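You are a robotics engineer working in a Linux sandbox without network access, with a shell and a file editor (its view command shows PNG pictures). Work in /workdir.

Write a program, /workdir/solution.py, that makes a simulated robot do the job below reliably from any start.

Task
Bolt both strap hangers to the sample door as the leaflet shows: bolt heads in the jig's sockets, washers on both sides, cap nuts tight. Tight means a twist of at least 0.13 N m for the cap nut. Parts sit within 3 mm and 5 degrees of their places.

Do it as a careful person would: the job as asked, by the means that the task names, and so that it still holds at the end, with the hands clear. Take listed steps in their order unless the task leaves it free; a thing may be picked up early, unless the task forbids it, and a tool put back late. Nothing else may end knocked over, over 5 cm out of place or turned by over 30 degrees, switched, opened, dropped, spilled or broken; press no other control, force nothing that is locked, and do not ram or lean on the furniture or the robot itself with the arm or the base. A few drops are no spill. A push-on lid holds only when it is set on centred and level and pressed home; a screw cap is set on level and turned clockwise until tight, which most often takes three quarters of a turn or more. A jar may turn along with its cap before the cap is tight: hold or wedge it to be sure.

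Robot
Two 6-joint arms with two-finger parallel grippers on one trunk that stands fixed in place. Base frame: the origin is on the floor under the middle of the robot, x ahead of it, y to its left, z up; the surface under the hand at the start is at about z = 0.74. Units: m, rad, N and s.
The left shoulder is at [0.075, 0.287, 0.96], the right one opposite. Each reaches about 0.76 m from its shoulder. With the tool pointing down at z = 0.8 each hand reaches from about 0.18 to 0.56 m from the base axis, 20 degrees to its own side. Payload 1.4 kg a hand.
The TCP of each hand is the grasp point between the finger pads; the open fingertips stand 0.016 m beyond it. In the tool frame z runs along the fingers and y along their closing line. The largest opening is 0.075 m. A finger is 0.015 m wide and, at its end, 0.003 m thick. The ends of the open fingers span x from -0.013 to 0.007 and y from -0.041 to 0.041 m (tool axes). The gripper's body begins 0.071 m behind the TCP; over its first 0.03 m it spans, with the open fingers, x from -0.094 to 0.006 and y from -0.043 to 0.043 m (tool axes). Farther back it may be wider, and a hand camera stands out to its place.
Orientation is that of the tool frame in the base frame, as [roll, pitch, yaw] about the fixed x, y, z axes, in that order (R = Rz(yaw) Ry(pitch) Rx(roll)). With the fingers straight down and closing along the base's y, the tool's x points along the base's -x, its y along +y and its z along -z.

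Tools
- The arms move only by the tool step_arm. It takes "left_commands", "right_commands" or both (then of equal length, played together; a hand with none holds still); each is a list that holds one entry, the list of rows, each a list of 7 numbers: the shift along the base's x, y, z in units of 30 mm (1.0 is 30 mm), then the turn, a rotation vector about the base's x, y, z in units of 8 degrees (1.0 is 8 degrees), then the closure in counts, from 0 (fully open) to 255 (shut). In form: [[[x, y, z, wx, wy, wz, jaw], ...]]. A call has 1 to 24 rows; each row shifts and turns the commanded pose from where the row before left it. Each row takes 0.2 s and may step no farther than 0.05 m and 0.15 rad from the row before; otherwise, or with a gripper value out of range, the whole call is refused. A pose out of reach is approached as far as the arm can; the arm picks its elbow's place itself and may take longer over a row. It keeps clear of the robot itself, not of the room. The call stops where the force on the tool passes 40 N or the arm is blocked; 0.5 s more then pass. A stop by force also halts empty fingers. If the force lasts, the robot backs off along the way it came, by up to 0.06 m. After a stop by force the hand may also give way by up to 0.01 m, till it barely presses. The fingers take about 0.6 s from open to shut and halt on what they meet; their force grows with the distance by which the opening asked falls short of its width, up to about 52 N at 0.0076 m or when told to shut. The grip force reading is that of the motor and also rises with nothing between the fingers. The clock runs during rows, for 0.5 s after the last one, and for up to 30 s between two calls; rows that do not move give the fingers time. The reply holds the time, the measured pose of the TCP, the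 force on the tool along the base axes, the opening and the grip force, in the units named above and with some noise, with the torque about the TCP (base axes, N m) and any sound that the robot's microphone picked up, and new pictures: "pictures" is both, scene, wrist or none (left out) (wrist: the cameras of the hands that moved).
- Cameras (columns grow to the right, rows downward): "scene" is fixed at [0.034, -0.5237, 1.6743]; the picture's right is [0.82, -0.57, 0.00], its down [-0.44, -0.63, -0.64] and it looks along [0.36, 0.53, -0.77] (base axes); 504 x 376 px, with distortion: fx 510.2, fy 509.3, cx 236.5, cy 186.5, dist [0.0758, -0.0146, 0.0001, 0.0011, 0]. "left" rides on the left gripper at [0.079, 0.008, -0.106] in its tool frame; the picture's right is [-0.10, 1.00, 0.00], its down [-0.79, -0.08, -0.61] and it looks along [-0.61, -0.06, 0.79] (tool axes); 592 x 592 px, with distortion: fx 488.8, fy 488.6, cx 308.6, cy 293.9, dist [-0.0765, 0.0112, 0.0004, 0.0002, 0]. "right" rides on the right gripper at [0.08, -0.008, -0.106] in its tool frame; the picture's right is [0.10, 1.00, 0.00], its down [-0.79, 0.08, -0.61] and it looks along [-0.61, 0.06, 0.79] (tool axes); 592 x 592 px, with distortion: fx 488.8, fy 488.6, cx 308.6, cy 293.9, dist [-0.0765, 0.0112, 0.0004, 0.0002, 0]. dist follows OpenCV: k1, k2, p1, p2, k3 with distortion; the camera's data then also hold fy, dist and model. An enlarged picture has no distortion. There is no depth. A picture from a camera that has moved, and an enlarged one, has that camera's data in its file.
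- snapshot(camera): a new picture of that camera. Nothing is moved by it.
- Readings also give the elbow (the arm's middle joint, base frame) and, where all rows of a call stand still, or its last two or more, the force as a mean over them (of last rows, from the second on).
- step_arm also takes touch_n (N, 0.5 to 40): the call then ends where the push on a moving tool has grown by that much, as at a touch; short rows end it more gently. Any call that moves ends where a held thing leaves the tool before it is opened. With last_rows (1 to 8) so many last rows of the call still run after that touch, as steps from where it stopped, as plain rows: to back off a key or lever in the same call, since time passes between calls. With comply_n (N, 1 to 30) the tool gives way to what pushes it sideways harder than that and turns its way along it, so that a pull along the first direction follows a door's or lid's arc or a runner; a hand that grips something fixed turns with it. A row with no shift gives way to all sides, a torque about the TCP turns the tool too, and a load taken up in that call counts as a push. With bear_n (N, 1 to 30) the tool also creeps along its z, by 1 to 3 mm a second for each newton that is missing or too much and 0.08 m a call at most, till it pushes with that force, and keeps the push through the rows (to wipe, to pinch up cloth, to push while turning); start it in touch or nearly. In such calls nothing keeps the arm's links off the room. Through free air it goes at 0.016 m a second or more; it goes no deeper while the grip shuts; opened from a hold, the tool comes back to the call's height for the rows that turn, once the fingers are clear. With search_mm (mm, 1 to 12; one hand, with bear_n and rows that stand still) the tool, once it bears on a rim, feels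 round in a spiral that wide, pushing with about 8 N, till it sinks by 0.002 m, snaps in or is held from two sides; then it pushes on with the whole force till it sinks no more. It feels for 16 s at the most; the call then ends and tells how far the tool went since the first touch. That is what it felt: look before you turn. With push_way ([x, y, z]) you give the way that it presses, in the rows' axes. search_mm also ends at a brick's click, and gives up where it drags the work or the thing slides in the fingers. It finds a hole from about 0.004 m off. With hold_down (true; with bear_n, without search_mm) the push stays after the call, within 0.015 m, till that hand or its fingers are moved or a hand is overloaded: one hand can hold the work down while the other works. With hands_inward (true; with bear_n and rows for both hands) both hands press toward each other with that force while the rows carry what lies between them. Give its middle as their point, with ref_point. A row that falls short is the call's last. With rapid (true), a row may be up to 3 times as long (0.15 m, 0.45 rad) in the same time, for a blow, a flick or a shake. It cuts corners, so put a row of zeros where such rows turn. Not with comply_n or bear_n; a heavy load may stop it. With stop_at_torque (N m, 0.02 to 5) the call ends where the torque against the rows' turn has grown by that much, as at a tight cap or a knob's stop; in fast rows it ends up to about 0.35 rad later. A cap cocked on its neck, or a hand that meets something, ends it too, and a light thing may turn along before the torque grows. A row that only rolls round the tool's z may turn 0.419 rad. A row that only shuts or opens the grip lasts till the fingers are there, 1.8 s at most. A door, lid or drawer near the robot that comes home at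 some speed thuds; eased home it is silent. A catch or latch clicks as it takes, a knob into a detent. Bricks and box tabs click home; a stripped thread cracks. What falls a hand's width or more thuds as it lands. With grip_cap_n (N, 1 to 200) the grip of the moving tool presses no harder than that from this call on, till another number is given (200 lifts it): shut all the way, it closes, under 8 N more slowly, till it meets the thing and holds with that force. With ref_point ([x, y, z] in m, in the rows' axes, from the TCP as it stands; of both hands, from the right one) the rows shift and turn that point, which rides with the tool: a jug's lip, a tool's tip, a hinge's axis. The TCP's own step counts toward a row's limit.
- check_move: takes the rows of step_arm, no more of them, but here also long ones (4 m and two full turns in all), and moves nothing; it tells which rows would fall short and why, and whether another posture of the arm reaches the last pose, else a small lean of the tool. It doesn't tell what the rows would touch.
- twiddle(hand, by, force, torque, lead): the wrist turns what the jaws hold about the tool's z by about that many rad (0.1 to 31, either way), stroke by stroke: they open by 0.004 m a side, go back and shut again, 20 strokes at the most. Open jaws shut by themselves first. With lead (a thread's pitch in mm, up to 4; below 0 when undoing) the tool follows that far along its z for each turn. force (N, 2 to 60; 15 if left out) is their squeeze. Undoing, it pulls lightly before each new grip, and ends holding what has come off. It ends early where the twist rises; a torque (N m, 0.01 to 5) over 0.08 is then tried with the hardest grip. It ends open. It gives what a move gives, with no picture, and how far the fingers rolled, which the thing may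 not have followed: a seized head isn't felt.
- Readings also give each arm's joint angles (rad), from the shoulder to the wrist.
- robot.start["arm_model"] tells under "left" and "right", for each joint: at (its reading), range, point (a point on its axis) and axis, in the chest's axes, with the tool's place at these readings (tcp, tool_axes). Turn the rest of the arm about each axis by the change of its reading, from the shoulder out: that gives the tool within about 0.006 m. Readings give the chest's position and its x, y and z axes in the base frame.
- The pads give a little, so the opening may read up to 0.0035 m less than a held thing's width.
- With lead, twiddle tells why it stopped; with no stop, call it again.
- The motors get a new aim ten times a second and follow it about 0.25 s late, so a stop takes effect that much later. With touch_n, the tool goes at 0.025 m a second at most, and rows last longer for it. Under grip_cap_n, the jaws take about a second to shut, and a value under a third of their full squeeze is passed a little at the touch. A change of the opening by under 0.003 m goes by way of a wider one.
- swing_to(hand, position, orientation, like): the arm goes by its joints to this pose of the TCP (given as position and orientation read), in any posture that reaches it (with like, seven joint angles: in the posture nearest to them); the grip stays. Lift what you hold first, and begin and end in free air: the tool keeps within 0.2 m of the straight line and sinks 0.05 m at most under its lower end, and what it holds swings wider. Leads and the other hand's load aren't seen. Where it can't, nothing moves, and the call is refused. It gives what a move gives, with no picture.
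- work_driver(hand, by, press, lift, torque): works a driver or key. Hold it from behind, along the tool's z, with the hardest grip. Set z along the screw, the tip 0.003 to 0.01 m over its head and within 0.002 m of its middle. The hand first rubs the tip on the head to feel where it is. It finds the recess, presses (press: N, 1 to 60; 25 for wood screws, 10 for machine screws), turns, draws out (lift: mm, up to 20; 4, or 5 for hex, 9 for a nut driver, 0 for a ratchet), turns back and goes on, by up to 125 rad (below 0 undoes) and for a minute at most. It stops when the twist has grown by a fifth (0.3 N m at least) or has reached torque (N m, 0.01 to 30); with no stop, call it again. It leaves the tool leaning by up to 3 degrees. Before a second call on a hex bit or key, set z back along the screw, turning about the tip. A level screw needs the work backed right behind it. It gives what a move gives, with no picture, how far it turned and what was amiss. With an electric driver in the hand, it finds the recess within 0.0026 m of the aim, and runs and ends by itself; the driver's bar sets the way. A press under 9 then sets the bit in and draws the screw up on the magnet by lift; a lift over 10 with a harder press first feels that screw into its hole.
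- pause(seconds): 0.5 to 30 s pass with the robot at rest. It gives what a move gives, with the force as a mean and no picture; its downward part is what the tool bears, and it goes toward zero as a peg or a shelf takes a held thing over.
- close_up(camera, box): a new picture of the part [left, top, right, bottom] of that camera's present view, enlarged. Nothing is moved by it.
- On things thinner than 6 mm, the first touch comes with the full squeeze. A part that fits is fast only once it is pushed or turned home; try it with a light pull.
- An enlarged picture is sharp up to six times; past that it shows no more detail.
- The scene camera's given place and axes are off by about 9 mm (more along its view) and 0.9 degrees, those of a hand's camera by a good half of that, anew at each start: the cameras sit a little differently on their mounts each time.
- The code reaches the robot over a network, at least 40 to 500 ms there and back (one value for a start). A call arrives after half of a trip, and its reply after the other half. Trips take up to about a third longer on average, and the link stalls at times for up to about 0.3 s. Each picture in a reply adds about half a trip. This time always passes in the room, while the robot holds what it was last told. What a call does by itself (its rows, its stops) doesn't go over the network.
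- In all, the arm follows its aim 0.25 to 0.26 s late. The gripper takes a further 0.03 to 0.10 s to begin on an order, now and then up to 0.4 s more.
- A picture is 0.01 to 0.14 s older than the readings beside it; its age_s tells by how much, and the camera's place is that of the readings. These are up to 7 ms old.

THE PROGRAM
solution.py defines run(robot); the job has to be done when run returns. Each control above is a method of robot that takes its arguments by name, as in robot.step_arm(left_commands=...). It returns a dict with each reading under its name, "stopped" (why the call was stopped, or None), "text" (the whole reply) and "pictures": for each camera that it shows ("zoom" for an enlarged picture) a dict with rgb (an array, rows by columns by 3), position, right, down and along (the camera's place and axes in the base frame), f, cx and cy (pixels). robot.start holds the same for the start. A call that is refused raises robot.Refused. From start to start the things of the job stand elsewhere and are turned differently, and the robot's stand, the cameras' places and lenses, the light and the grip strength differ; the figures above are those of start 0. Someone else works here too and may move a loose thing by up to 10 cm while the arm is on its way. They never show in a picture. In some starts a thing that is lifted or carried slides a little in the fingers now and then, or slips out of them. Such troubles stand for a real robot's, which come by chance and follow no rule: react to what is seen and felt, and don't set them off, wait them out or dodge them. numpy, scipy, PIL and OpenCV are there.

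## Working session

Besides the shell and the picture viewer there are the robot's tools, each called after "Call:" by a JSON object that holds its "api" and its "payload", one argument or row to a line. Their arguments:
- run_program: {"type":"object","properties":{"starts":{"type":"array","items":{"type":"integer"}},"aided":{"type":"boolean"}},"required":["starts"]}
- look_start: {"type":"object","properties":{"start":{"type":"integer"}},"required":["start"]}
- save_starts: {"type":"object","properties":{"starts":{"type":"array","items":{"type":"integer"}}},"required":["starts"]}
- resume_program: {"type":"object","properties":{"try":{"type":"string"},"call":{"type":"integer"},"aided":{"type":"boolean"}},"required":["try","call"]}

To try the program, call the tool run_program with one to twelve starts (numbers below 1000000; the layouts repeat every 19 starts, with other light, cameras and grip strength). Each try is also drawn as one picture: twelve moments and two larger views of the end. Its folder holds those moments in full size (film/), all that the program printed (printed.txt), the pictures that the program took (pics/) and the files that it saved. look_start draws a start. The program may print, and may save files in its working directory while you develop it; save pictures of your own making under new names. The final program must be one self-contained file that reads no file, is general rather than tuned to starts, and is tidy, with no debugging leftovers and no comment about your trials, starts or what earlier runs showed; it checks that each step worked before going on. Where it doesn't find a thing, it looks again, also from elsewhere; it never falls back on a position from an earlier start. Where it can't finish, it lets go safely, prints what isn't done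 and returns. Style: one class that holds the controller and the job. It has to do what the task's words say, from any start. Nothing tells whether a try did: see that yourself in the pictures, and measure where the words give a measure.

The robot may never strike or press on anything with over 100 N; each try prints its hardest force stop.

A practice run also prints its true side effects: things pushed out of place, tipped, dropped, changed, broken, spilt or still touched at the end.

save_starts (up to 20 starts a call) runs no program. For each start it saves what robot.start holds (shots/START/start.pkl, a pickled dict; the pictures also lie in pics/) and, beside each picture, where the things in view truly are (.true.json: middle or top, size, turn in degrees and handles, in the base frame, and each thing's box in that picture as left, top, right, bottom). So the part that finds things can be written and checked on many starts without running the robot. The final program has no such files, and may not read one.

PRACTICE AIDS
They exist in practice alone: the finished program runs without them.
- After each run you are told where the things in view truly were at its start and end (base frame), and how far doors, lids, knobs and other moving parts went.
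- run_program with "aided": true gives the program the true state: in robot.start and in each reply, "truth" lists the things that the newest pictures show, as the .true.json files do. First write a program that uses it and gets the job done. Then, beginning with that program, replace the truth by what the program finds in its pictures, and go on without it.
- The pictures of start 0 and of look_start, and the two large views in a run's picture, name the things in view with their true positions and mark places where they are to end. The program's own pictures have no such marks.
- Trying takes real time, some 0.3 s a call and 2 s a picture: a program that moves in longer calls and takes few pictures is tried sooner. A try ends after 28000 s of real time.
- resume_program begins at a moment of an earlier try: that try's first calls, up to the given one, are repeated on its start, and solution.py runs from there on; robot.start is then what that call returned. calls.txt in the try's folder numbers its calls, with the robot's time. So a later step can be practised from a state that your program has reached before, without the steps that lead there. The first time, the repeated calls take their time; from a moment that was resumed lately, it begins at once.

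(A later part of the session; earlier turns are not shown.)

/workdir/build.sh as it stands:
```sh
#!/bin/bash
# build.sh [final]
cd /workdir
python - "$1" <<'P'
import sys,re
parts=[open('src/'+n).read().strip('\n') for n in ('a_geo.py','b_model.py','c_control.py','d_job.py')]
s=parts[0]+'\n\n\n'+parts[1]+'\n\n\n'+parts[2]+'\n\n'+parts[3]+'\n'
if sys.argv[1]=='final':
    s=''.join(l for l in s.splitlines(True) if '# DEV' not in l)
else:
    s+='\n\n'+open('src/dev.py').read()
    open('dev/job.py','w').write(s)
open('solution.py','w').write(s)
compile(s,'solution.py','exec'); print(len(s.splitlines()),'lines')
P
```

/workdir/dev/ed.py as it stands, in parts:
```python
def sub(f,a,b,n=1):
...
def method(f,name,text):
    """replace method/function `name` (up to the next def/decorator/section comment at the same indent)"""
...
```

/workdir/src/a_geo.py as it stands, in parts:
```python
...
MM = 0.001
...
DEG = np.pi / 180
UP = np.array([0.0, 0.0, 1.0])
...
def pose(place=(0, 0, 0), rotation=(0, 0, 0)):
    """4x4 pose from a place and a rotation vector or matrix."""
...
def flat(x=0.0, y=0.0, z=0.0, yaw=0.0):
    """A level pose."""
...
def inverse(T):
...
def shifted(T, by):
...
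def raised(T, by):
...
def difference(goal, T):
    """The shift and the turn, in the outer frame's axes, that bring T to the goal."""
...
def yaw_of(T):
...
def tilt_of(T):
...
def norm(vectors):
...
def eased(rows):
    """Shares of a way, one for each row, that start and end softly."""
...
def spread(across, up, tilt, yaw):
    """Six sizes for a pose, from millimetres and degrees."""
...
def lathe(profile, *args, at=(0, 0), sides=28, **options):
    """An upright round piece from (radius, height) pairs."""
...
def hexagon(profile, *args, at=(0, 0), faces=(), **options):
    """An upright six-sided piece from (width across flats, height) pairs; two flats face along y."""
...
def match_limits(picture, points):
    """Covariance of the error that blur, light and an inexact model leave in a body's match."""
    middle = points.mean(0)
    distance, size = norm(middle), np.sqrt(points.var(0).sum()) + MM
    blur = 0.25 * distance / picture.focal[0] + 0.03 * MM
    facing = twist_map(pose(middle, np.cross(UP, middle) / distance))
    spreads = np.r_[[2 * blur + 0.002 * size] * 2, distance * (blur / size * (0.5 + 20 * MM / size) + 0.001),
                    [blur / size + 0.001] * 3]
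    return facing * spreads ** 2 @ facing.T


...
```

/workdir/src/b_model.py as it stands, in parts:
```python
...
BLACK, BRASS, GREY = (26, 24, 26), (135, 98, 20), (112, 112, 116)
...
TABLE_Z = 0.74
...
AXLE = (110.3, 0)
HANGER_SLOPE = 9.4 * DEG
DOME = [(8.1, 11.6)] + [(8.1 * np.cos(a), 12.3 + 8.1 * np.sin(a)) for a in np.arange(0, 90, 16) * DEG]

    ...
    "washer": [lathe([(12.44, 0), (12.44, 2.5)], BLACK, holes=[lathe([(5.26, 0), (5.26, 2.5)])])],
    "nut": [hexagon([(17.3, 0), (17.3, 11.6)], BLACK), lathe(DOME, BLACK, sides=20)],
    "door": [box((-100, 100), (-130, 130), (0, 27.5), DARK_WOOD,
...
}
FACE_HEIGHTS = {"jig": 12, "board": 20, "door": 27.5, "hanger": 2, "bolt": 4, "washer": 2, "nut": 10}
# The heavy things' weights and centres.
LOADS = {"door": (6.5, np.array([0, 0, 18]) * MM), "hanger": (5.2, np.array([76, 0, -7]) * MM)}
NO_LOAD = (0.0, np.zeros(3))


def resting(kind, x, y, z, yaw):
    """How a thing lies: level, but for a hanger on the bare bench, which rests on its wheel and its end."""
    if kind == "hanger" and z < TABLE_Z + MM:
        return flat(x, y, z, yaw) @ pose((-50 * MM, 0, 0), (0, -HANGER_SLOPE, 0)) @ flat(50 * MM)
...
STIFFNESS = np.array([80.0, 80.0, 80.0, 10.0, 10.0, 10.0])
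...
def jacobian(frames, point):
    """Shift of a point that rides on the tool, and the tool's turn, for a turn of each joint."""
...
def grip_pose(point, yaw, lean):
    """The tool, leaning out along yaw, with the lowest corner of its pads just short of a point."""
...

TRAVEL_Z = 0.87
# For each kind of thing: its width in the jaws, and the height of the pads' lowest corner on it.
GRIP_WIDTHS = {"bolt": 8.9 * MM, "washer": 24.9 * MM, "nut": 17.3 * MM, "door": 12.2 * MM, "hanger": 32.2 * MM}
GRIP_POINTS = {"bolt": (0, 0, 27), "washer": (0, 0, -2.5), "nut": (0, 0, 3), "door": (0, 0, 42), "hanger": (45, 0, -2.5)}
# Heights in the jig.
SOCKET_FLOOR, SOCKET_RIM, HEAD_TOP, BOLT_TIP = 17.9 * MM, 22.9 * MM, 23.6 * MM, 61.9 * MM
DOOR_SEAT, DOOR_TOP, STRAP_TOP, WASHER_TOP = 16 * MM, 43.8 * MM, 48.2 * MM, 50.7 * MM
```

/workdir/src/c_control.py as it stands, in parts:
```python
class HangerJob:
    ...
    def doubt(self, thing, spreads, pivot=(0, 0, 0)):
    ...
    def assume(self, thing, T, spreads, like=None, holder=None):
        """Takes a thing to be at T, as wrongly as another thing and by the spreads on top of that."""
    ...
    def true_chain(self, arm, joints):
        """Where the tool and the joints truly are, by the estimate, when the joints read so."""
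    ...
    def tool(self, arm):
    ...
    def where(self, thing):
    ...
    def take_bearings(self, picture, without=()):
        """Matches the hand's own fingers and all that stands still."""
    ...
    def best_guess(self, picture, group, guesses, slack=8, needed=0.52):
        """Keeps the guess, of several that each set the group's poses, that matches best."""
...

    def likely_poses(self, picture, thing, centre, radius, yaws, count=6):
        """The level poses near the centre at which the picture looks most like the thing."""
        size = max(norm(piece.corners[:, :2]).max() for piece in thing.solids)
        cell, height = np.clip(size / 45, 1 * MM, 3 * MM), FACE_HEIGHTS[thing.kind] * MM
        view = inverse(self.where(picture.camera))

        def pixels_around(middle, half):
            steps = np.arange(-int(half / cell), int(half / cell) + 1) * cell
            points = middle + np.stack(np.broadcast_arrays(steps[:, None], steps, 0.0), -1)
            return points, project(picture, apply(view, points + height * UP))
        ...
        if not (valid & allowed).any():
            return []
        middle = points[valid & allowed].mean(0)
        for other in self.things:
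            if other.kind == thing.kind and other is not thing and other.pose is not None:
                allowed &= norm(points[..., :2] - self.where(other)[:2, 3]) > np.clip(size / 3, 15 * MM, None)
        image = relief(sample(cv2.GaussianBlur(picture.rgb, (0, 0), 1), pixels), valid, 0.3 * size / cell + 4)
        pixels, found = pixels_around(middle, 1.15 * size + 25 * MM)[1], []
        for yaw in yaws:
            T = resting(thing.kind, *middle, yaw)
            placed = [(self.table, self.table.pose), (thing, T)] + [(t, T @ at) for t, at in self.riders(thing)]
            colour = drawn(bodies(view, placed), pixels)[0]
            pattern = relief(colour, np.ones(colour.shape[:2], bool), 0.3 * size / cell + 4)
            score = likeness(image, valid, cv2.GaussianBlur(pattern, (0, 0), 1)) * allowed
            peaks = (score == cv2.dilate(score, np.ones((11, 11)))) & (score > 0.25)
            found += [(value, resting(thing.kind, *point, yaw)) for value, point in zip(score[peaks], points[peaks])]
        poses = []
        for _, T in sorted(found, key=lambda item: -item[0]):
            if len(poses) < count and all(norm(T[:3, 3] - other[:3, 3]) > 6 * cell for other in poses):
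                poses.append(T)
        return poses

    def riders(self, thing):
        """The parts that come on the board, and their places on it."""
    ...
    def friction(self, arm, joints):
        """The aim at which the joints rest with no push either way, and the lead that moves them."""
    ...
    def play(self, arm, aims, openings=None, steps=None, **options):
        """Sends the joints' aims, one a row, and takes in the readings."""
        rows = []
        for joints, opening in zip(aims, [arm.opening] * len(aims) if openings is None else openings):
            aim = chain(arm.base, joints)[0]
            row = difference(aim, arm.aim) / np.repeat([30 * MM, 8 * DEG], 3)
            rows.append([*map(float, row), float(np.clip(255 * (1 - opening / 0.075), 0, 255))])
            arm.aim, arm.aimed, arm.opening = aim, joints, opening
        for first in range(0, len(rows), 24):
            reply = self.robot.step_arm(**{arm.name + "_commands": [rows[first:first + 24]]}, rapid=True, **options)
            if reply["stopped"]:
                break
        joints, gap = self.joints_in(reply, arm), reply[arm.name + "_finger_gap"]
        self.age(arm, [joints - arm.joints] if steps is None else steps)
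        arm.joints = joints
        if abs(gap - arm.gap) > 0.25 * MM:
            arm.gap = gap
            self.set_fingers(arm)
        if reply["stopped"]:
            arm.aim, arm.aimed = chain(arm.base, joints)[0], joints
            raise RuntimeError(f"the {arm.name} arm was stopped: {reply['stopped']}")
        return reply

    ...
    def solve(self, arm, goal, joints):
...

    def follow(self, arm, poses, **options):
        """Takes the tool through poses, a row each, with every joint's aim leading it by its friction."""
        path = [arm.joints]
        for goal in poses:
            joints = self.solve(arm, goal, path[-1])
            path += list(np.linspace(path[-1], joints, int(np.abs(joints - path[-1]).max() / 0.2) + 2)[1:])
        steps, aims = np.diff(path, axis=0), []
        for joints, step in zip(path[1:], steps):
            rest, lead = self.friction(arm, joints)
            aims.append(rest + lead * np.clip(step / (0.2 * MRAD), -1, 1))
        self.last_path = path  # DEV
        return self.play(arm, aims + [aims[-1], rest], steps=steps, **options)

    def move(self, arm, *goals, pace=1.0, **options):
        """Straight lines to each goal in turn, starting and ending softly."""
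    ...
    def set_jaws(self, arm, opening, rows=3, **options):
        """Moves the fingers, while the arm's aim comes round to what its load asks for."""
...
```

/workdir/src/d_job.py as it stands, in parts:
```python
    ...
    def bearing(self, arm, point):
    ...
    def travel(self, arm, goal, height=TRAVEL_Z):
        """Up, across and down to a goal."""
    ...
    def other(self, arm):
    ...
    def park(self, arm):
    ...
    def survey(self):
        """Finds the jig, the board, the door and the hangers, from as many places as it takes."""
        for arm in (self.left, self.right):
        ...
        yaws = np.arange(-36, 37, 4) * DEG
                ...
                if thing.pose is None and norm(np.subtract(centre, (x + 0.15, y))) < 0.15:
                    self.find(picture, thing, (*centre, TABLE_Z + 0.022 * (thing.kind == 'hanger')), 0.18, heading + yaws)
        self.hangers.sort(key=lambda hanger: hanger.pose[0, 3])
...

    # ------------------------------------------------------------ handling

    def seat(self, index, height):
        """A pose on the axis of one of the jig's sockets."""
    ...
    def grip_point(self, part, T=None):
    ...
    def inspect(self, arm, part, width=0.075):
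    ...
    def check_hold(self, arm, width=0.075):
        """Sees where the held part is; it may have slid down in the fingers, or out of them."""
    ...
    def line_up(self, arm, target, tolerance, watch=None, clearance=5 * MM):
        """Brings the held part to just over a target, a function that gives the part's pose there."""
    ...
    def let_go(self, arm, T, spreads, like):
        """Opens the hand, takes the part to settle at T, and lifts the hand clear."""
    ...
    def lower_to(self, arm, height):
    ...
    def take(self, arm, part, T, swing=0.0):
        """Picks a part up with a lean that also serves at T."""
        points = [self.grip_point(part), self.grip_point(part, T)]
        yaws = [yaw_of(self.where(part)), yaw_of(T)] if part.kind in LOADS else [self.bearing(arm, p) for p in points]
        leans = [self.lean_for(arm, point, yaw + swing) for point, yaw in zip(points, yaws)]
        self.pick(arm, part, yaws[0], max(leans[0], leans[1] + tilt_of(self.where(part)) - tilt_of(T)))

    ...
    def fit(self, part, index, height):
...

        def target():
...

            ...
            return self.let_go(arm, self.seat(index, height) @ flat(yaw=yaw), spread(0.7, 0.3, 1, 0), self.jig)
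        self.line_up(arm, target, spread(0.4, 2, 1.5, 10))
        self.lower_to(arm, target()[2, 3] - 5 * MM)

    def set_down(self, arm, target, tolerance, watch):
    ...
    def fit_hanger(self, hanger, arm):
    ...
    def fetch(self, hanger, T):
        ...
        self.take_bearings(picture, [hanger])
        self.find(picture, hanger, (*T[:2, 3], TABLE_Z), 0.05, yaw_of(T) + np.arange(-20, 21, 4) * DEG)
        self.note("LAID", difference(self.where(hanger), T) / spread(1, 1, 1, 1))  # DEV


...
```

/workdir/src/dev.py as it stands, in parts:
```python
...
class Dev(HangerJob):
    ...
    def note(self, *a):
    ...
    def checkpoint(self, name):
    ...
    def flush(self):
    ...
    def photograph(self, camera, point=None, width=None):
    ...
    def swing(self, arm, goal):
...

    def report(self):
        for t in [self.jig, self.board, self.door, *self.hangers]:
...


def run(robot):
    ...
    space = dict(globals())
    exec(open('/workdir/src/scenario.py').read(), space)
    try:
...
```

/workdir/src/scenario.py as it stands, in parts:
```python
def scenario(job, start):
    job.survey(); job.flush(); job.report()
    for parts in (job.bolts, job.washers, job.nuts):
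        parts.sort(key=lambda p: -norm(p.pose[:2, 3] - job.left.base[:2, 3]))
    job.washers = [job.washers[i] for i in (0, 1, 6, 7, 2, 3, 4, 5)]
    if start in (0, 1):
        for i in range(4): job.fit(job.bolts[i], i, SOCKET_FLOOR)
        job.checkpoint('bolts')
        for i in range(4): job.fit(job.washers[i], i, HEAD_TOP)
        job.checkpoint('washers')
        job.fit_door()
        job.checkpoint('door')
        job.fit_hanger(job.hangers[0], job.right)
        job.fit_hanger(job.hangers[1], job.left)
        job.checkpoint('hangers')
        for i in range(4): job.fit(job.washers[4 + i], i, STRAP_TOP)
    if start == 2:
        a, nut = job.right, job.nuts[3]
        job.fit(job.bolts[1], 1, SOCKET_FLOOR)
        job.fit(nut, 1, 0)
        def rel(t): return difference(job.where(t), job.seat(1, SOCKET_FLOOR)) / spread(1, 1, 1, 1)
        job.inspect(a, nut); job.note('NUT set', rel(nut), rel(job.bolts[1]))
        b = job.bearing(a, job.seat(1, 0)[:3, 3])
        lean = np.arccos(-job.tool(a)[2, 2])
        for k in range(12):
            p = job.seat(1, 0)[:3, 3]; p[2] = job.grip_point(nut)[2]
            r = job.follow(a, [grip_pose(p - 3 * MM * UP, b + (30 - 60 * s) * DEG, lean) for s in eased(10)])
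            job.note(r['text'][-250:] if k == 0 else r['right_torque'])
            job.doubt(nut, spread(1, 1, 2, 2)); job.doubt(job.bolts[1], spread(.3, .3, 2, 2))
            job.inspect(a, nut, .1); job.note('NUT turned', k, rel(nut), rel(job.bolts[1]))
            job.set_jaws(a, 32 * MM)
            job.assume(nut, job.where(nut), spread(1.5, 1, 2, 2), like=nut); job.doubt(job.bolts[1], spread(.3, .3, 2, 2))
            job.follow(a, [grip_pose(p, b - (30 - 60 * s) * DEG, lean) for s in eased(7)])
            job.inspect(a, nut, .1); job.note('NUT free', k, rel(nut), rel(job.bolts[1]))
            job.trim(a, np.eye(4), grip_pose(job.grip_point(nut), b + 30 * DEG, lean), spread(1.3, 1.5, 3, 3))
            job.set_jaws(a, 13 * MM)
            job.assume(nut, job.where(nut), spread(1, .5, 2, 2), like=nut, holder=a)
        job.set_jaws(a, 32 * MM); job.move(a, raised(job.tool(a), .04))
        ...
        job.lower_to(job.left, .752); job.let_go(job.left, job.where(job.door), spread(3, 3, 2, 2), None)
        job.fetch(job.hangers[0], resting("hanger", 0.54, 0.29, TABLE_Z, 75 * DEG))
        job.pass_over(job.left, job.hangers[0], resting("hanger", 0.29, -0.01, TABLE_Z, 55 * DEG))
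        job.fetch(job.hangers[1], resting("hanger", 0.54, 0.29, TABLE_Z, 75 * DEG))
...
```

View /workdir/tmp/a.png

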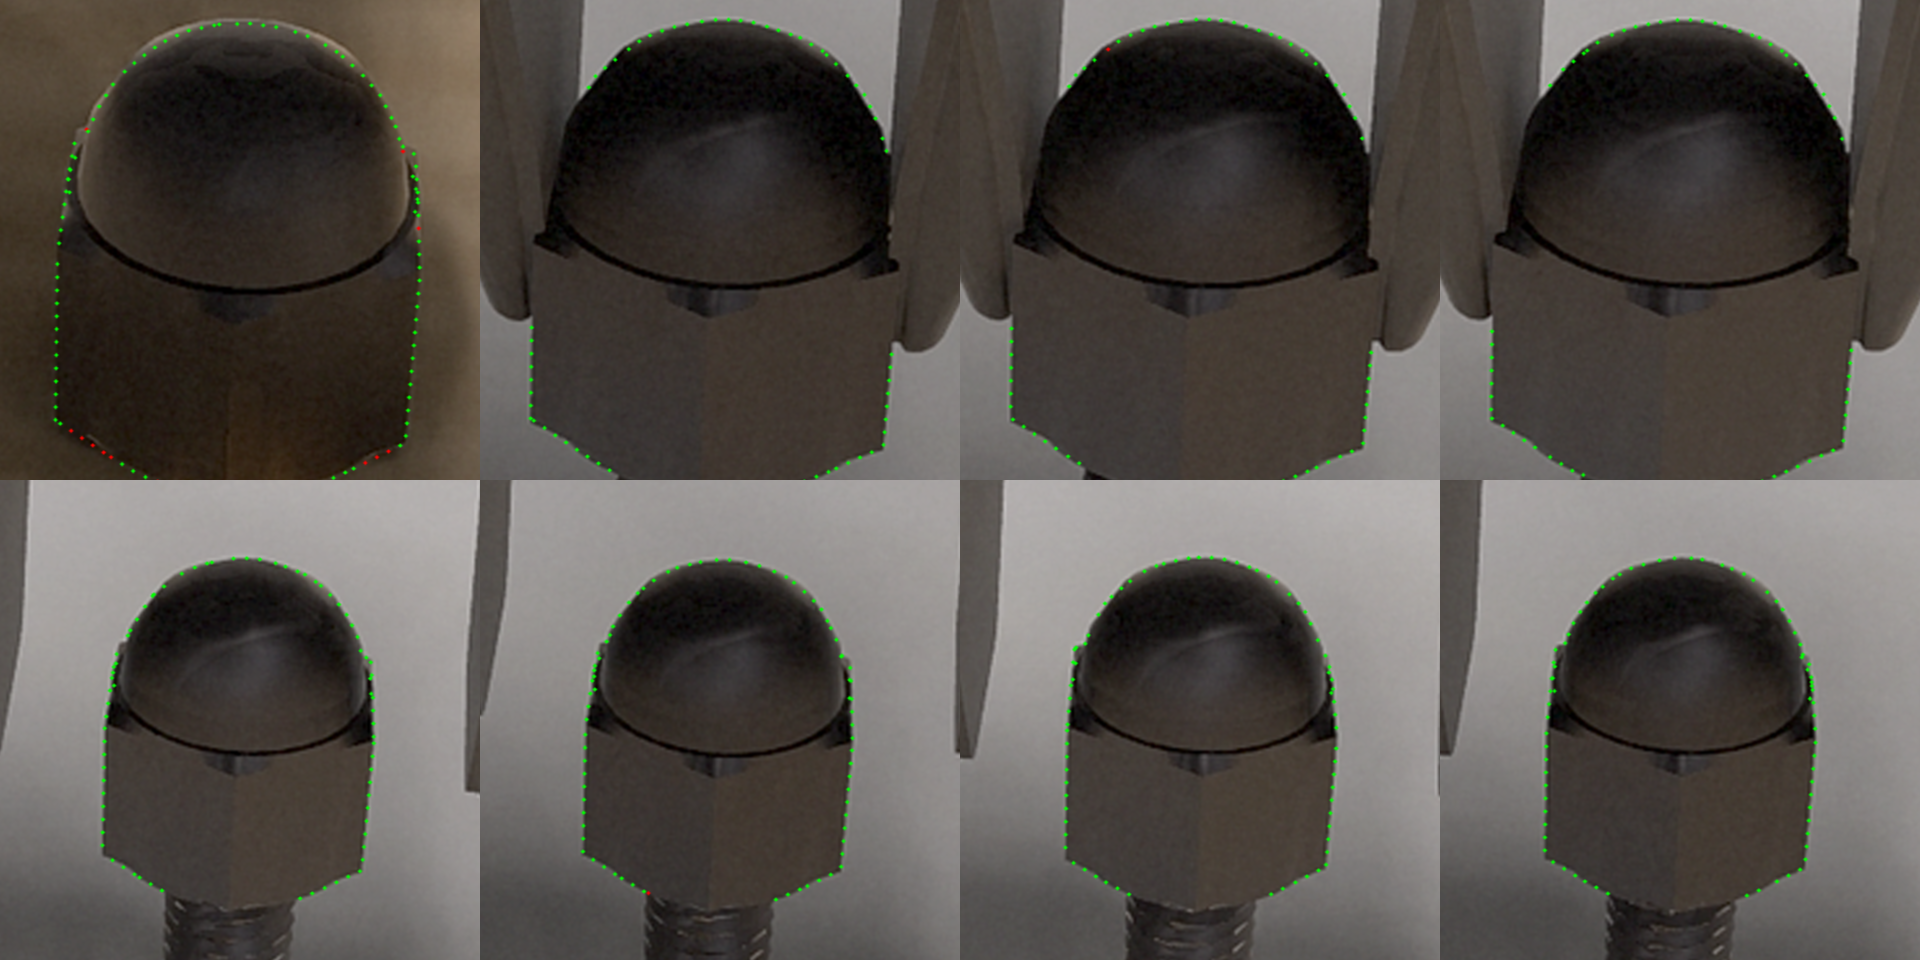

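```bash
cd /workdir && cat > tmp/e.py <<'P'
import sys; sys.path.insert(0,'dev')
from ed import *
sub(b,"DOME = [(8.1, 11.6)] + [(8.1 * np.cos(a), 12.3 + 8.1 * np.sin(a))","DOME = [(8.1, 12.3)] + [(8.1 * np.cos(a), 12.6 + 7.7 * np.sin(a))")
sub(b,'''    "nut": [hexagon([(17.3, 0), (17.3, 11.6)], BLACK), lathe(DOME, BLACK, sides=20)],''','''    "nut": [hexagon([(17.47, 0.95), (17.47, 11.2)], BLACK, faces=[(8.7, 0), (8.7, 12.3)]),
            lathe(DOME, BLACK, sides=20)],''')
sub(b,"HANGER_SLOPE = 9.4 * DEG\n","")
sub(b,'"hanger": 2, "bolt"','"hanger": 22, "bolt"')
sub(b,"np.array([76, 0, -7])","np.array([82, 0, -7])")
method(b,'resting','')
sub(b,"NO_LOAD = (0.0, np.zeros(3))\n",'''NO_LOAD = (0.0, np.zeros(3))
# A hanger stands level on its wheel, or tips over onto its end.
ON_WHEEL = flat(z=22 * MM)
ON_END = pose((-50 * MM, 0, 0), (0, -9.4 * DEG, 0)) @ flat(50 * MM)
RESTS = {"hanger": [ON_WHEEL, ON_END]}
''')
sub(a,'''    spreads = np.r_[[2 * blur + 0.002 * size] * 2, distance * (blur / size * (0.5 + 20 * MM / size) + 0.001),
                    [blur / size + 0.001] * 3]''','''    vague = blur / size * (0.5 + 20 * MM / size)
    spreads = np.r_[[2 * blur + 0.002 * size] * 2, distance * (vague + 0.001), [2 * vague + 0.001] * 3]''')
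sub(c,'def likely_poses(self, picture, thing, centre, radius, yaws, count=6):\n        """The level poses near the centre at which','def likely_poses(self, picture, thing, centre, radius, lies, count=6):\n        """The poses, each one of the lies shifted to near the centre, at which')
sub(c,'''        for yaw in yaws:
            T = resting(thing.kind, *middle, yaw)''','''        for lie in lies:
            T = shifted(lie, middle)''')
sub(c,"resting(thing.kind, *point, yaw)","shifted(lie, point)")
method(c,'find','''
    def find(self, picture, thing, centre, radius, yaws, askew=0.0):
        """Searches a picture for a thing that lies on the bench within a radius of the centre."""
        def lay(T):
            self.assume(thing, T, spread(40, 0.15 + 3 * askew, 0.08 + askew, 10))
            for part, at in self.riders(thing):
                self.assume(part, T @ at, spread(0.5, 0.1, 0.2, 0.1), like=thing)

        group = [thing] + [part for part, _ in self.riders(thing)]
        poses = [T for rest in RESTS.get(thing.kind, [np.eye(4)]) for T in self.likely_poses(
            picture, thing, np.r_[centre[:2], TABLE_Z], radius, [flat(yaw=yaw) @ rest for yaw in yaws])]
        return self.best_guess(picture, group, [partial(lay, T) for T in poses])
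''')
sub(c,'''            raise RuntimeError(f"the {arm.name} arm was stopped: {reply['stopped']}")''','''            if "stop_at_torque" not in options:
                raise RuntimeError(f"the {arm.name} arm was stopped: {reply['stopped']}")''')
sub(c,'''    def follow(self, arm, poses, **options):''','''    def follow(self, arm, poses, opening=None, **options):''')
sub(c,'''        steps, aims = np.diff(path, axis=0), []
''','''        steps, aims = np.diff(path, axis=0), []
        if opening is not None:
            arm.opening, aims = opening, [arm.aimed]
''')
sub(d,"self.find(picture, thing, (*centre, TABLE_Z + 0.022 * (thing.kind == 'hanger')), 0.18, heading + yaws)","self.find(picture, thing, centre, 0.18, heading + yaws)")
sub(d,'resting("hanger", 0.54, 0.29, TABLE_Z, 75 * DEG)','flat(0.54, 0.29, TABLE_Z, 75 * DEG) @ ON_WHEEL')
sub(d,'resting("hanger", 0.29, -0.01, TABLE_Z, 55 * DEG)','flat(0.29, -0.01, TABLE_Z, 55 * DEG) @ ON_WHEEL')
sub(d,"self.find(picture, hanger, (*T[:2, 3], TABLE_Z), 0.05,","self.find(picture, hanger, T[:2, 3], 0.05,")
sub(d,'''        self.line_up(arm, target, spread(0.4, 2, 1.5, 10))
        self.lower_to(arm, target()[2, 3] - 5 * MM)
''','''        self.line_up(arm, target, spread(0.45, 2, 3, 10), clearance=4 * MM)
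        self.lower_to(arm, target()[2, 3] - 2 * MM)
        self.check_hold(arm)
        self.note("sunk", difference(self.where(part), target()) / spread(1, 1, 1, 1))  # DEV
        self.screw_down(arm, index)

    def screw_down(self, arm, index):
        """Turns the held nut down, a sixth of a turn with each stroke, until it is tight."""
        def sweep(start, end, rows, press=0.0):
            point = self.grip_point(nut) - press * UP
            return [grip_pose(point, outward + (start + (end - start) * share) * DEG, lean) for share in eased(rows)]

        nut, lean = arm.held, np.pi - tilt_of(self.tool(arm))
        outward = self.bearing(arm, self.seat(index, 0)[:3, 3])
        level = flat(*self.where(nut)[:3, 3], outward + 30 * DEG)
        self.assume(nut, level, spread(0.3, 0.5, 1, 3), like=nut)
        arm.held = None
        for count in range(60):
            rows = 10 if count < 4 or count > 33 else 6
            reply = self.follow(arm, sweep(30, -30, rows, 2 * MM), 13 * MM, stop_at_torque=0.2)
            self.note("STROKE", count, reply[arm.name + "_torque"], reply[arm.name + "_wrist_force"], "gap %.1f" % (arm.gap / MM), reply["stopped"])  # DEV
            if reply["stopped"] and count > 20:
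                break
            nut.pose = raised(nut.pose, -PITCH / 6)
            self.follow(arm, sweep(-30, 30, rows), 36 * MM)
            if count % 4 == 0:
                self.doubt(nut, spread(0.1, 0.6, 0.1, 3))
                seen = self.inspect(arm, nut, 0.1)
                self.note("NUT", count, seen > 0, difference(self.where(nut), self.seat(index, WASHER_TOP))[:3] / MM)  # DEV
        self.tighten(arm, nut)  # DEV
        self.set_jaws(arm, 36 * MM)
        self.move(arm, raised(self.tool(arm), 40 * MM), pace=0.4)
        self.swing(arm, arm.aim)
        self.inspect(arm, nut, 0.1)
''')
sub(b,"TRAVEL_Z = 0.87\n","TRAVEL_Z = 0.87\nPITCH = 1.59 * MM\n")
sub(b,'"nut": 17.3 * MM','"nut": 17.5 * MM')
sub(b,'"nut": (0, 0, 3)','"nut": (0, 0, 4)')
sub(b,"16 * MM, 43.8 * MM, 48.2 * MM, 50.7 * MM","16.2 * MM, 44.2 * MM, 48.6 * MM, 51.1 * MM")
sub(d,'''    # ------------------------------------------------------------ handling
''','''    def seek(self, thing, centre, yaws, askew=0.0):
        """Looks for a thing around a centre, from as many places as it takes."""
        thing.pose = thing.holder = None
        arm = self.left if centre[1] > 0.1 else self.right
        self.park(self.other(arm))
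        arm.opening = 0.075
        for aside in ((0, 0), (0, -0.08), (0, 0.08), (-0.08, 0), (0.08, 0)):
            outward = self.bearing(arm, np.r_[centre[:2], 0])
            x, y = np.add(centre[:2], aside) - 0.15 * np.array([np.cos(outward), np.sin(outward)])
            self.travel(arm, grip_pose((np.clip(x, 0.25, 0.5), np.clip(y, -0.4, 0.38), 0.97), outward, 10 * DEG))
            picture = self.photograph(arm.camera)
            self.take_bearings(picture)
            if self.find(picture, thing, centre, 0.15, yaws, askew):
                return
        raise RuntimeError(f"a {thing.kind} is not to be found")

    def regain(self, part):
        """Gets both hands clear after a setback, and finds the part again unless it is still held."""
        T = self.where(part)
        for arm in (self.left, self.right):
            if arm.held and arm.gap < GRIP_WIDTHS[part.kind] - 4 * MM:
                arm.held, arm.load = None, NO_LOAD
            if not arm.held:
                arm.opening = max(arm.opening, 40 * MM)
            self.move(arm, raised(self.tool(arm), max(TRAVEL_Z - self.tool(arm)[2, 3], 10 * MM)))
            self.swing(arm, arm.aim)
        if not (self.left.held or self.right.held):
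            self.seek(part, T[:3, 3], yaw_of(T) + np.arange(-48, 49, 4) * DEG, 2)

    def persist(self, part, action):
        for _ in range(4):
            try:
                return action()
            except RuntimeError as setback:
                self.note("SETBACK", setback)  # DEV
                self.regain(part)
        raise RuntimeError(f"a {part.kind} could not be fitted")

    # ------------------------------------------------------------ handling
''')
sub(d,'''        """Picks a part up with a lean that also serves at T."""
''','''        """Picks a part up with a lean that also serves at T."""
        if arm.held is part:
            return
''')
v='src/dev.py'
sub(v,'''    def report(self):''','''    def tighten(self, arm, nut):
        self.photograph(arm.camera, self.grip_point(nut), .1)
        self.set_jaws(arm, 0)
        T, p, q0 = self.tool(arm), self.grip_point(nut), arm.joints
        for k in range(1, 14):
            goal = pose(p) @ flat(yaw=-2.5 * k * DEG) @ pose(-p) @ T
            r = self.follow(arm, [goal])
            lag = self.friction(arm, self.last_path[-1])[0] - self.friction(arm, arm.joints)[0]
            w = np.linalg.solve(jacobian(self.true_chain(arm, arm.joints)[1], p).T, STIFFNESS * lag)
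            self.note('TIGHT', k, 'turned %.1f' % (difference(self.tool(arm), T)[5] / DEG), 'wrench', w, r[arm.name + '_torque'], 'gap %.1f' % (arm.gap / MM), r[arm.name + '_finger_force'])
            if w[5] < -self.limit: break
        self.photograph(arm.camera, self.grip_point(nut), .1)

    def report(self):''')
open('src/scenario.py','w').write('''
def scenario(job, start):
    job.survey(); job.flush(); job.report()
    for parts in (job.bolts, job.washers, job.nuts):
        parts.sort(key=lambda p: -norm(p.pose[:2, 3] - job.left.base[:2, 3]))
    job.washers = [job.washers[i] for i in (0, 1, 6, 7, 2, 3, 4, 5)]
    def fit(part, *a): job.persist(part, lambda: job.fit(part, *a))
    if start in (0, 3, 12):
        a, door = job.left, job.door
        home = flat(.44, .345, TABLE_Z)
        def trip():
            job.take(a, door, home)
            for dx, dz in ((0, .06), (.04, .02), (-.04, .06), (0, .02)) * 2:
                before = door.pose
                job.move(a, shifted(home, (dx, 0, dz)) @ inverse(door.pose), pace=.5)
                job.check_hold(a); job.note('SLID', difference(job.where(door), job.tool(a) @ before) / spread(1, 1, 1, 1), a.gap)
            job.lower_to(a, .738); job.let_go(a, job.where(door), spread(3, 3, 2, 2), None)
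        for k in range(14):
            GRIP_POINTS['door'] = (0, 0, (42, 28)[k % 2]); job.note('GRIP', GRIP_POINTS['door'])
            job.persist(door, trip)
        return
    for i in range(4): fit(job.bolts[i], i, SOCKET_FLOOR)
    job.checkpoint('bolts')
    for i in range(4): fit(job.washers[i], i, HEAD_TOP)
    job.checkpoint('washers')
    job.persist(job.door, job.fit_door)
    job.checkpoint('door')
    job.persist(job.hangers[0], lambda: job.fit_hanger(job.hangers[0], job.right))
    job.persist(job.hangers[1], lambda: job.fit_hanger(job.hangers[1], job.left))
    job.checkpoint('hangers')
    for i in range(4): fit(job.washers[4 + i], i, STRAP_TOP)
    job.checkpoint('top')
    for i in range(4):
        job.limit = (.45, .6, .45, 2)[i]
        fit(job.nuts[i], i, 0)
    job.park(job.left); job.park(job.right)
''')
P
python tmp/e.py && ./build.sh && cat dev/mock.py && timeout 570 python dev/mock.py 1 2>&1 | tail -5; grep -E "LAID|SETB|FAILED|Error|NUT|TIGHT" tmp/m_start1/log.txt | cut -c1-150 | head -20
```

```text
1564 lines
# crude smoke test: draws the job's own belief; arms have a plain dead band
import sys,os,json,shutil; sys.path.insert(0,'/workdir/dev')
from job import *
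import job as J
st=int(sys.argv[1])
d='/workdir/tmp/m_start%d'%st; shutil.rmtree(d,ignore_errors=True); os.makedirs(d); os.chdir(d)
class R:
    class Refused(Exception): pass
    start=pickle.load(open(f'/workdir/shots/{st%38}/start.pkl','rb'))
    def __init__(s):
        s.q={};s.cmd={};s.qc={};s.gap={'left':.075,'right':.075}; s.state=dict(s.start); s.clock=0
    def bind(s,j):
        s.j=j
        for a in (j.left,j.right): s.q[a.name]=a.joints.copy(); s.qc[a.name]=a.joints.copy(); s.cmd[a.name]=a.aim.copy()
        T=json.load(open(f'/workdir/shots/{st%19}/pics/000_scene.true.json'))['things']
        A=np.array([(x,y) for y in COLUMNS for x in (85,25,-30)]+[(-85,72)])*MM; B=np.array([t['centre'][:2] for t in T[3:16]])
        a,b=A-A.mean(0),B-B.mean(0); yaw=np.arctan2((a[:,0]*b[:,1]-a[:,1]*b[:,0]).sum(),(a*b).sum())
        Tb=flat(*B.mean(0),.74,yaw)@flat(*-A.mean(0))
        s.W=[(j.jig,flat(.563,.056,.74)),(j.door,flat(*T[0]['centre'][:2],.74,(T[0]['yaw']+90)*DEG)),(j.board,Tb)]+[(p,Tb@at) for p,at in j.riders(j.board)]
        s.H=[flat(*T[k]['centre'][:2],.762,(T[k]['yaw']+90)*DEG)@flat(-.044) for k in (1,2)]
    def step_arm(s,left_commands=None,right_commands=None,rapid=False,**k):
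        for n,c in (('left',left_commands),('right',right_commands)):
            if c is None: continue
            a=getattr(s.j,n); assert 1<=len(c[0])<=24
            for row in c[0]:
                v=np.array(row[:6])*np.repeat([.03,8*DEG],3); f=3 if rapid else 1
                assert norm(v[:3])<=.05*f and norm(v[3:])<=.15*f and 0<=row[6]<=255,row
                s.cmd[n]=advanced(s.cmd[n],v); s.clock+=.2
                for _ in range(8): s.qc[n]=s.qc[n]+joint_step(*chain(a.base,s.qc[n]),s.cmd[n])
                rest,lead=s.j.friction(a,s.q[n]); e=s.qc[n]-rest
                s.q[n]=s.q[n]+np.sign(e)*(np.maximum(np.abs(e)-lead-PULSE_START,0)*PULSE_GAIN if len(c[0])==2 else np.maximum(np.abs(e)-lead,0))
            g=.075*(1-row[6]/255); tip=apply(s.j.tool(a),FINGERTIP)
            for t in s.j.things:
                if t.kind in GRIP_WIDTHS and t.pose is not None and (norm(s.j.grip_point(t)-tip)<.008 or t.holder is a): g=max(g,GRIP_WIDTHS[t.kind]-.001)
            T=chain(a.base,s.q[n])[0]; ang=s.q[n]*[-a.side,1,1,1,-a.side,-a.side]+[0,0,0,0,np.pi/2,0]
            s.state.update({n+'_position':T[:3,3],n+'_orientation':Rotation.from_matrix(T[:3,:3]).as_euler('xyz'),n+'_joint angles':np.insert(ang,2,0),n+'_finger_gap':max(g,.003)})
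        s.clock+=.7; s.state['clock']=s.clock
        return dict(s.state)
    def swing_to(s,hand,position,orientation,like=None):
        a=getattr(s.j,hand); s.cmd[hand]=pose(position,Rotation.from_euler('xyz',orientation).as_matrix())
        for _ in range(30): s.qc[hand]=s.qc[hand]+joint_step(*chain(a.base,s.qc[hand]),s.cmd[hand])
        s.q[hand]=s.qc[hand].copy()
        return s.step_arm(**{hand+'_commands':[[[0]*6+[255*(1-a.opening/.075)]]]})
    def draw(s,name,box):
        j=s.j; cam=[t for t in j.things if t.kind==name][0]; L=cam.lens; W,H=L.size; s.clock+=.3
        z=W/(box[2]-box[0]) if box else 1; c=(L.centre+.5-(box[:2] if box else 0))*z
        k=2; p=Record(focal=L.focal[0]*z/k*np.ones(2),centre=c/k-.5)
        V=inverse(j.where(cam)); sc=j.scene(cam)+[Record(solids=t.solids,pose=V@T,up=UP) for t,T in s.W if t.pose is None]
        if any(h.pose is None for h in j.hangers): sc+=[Record(solids=SHAPES['hanger'],pose=V@T,up=UP) for T in s.H]
        px=np.stack(np.meshgrid(np.arange(W//k),np.arange(H//k)),-1).reshape(-1,2)
        rgb=cv2.resize(cast(sc,rays_through(p,px))[1].reshape(H//k,W//k,3),None,fx=k,fy=k).astype(np.uint8)
        C=chain(cam.holder.base,s.q[name])[0]@cam.mount if cam.holder else cam.mount
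        return dict(rgb=rgb,f=L.focal[0]*z,cx=c[0],cy=c[1],position=C[:3,3],right=C[:3,0],down=C[:3,1],along=C[:3,2])
    def snapshot(s,camera): return {'pictures':{camera:s.draw(camera,None)}}
    def close_up(s,camera,box): return {'pictures':{'zoom':s.draw(camera,box)}}
r=R(); init=Dev.__init__
def hooked(self,robot): init(self,robot); r.bind(self)
Dev.__init__=hooked
run(r)
calls 1143 clock 2378.500000000018 real 353 cpu 614
257 369s LAID [-0.01  0.22  0.01 -0.01 -0.01  0.01]
327 483s LAID [-0.06 -0.01  0.01 -0.01 -0.01  0.03]
479 712s NUT 0 True [-0.47 -0.39  7.28]
488 738s NUT 4 True [-0.48 -0.38  6.23]
497 761s NUT 8 True [-0.48 -0.38  5.18]
506 785s NUT 12 True [-0.49 -0.39  4.1 ]
515 808s NUT 16 True [-0.5  -0.4   3.02]
524 832s NUT 20 True [-0.5  -0.39  1.95]
533 855s NUT 24 True [-0.51 -0.39  0.88]
542 879s NUT 28 True [-0.52 -0.39 -0.18]
551 902s NUT 32 True [-0.53 -0.4  -1.25]
560 928s NUT 36 True [-0.53 -0.4  -2.36]
569 955s NUT 40 True [-0.54 -0.41 -3.44]
578 982s NUT 44 True [-0.55 -0.42 -4.53]
587 1008s NUT 48 True [-0.56 -0.43 -5.62]
596 1035s NUT 52 True [-0.57 -0.44 -6.72]
605 1062s NUT 56 True [-0.58 -0.44 -7.81]
614 1085s TIGHT 1 turned -2.6 wrench [ 0.02  0.01  0.01 -0.    0.01  0.  ] [0.01, -0.03, 0.01] gap 23.9 0.1
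615 1086s TIGHT 2 turned -5.0 wrench [ 0.02  0.01  0.01 -0.    0.01  0.  ] [0.01, -0.03, 0.01] gap 23.9 0.1
616 1088s TIGHT 3 turned -7.5 wrench [ 0.01  0.    0.01 -0.    0.01  0.  ] [0.01, -0.03, 0.01] gap 23.9 0.1
```

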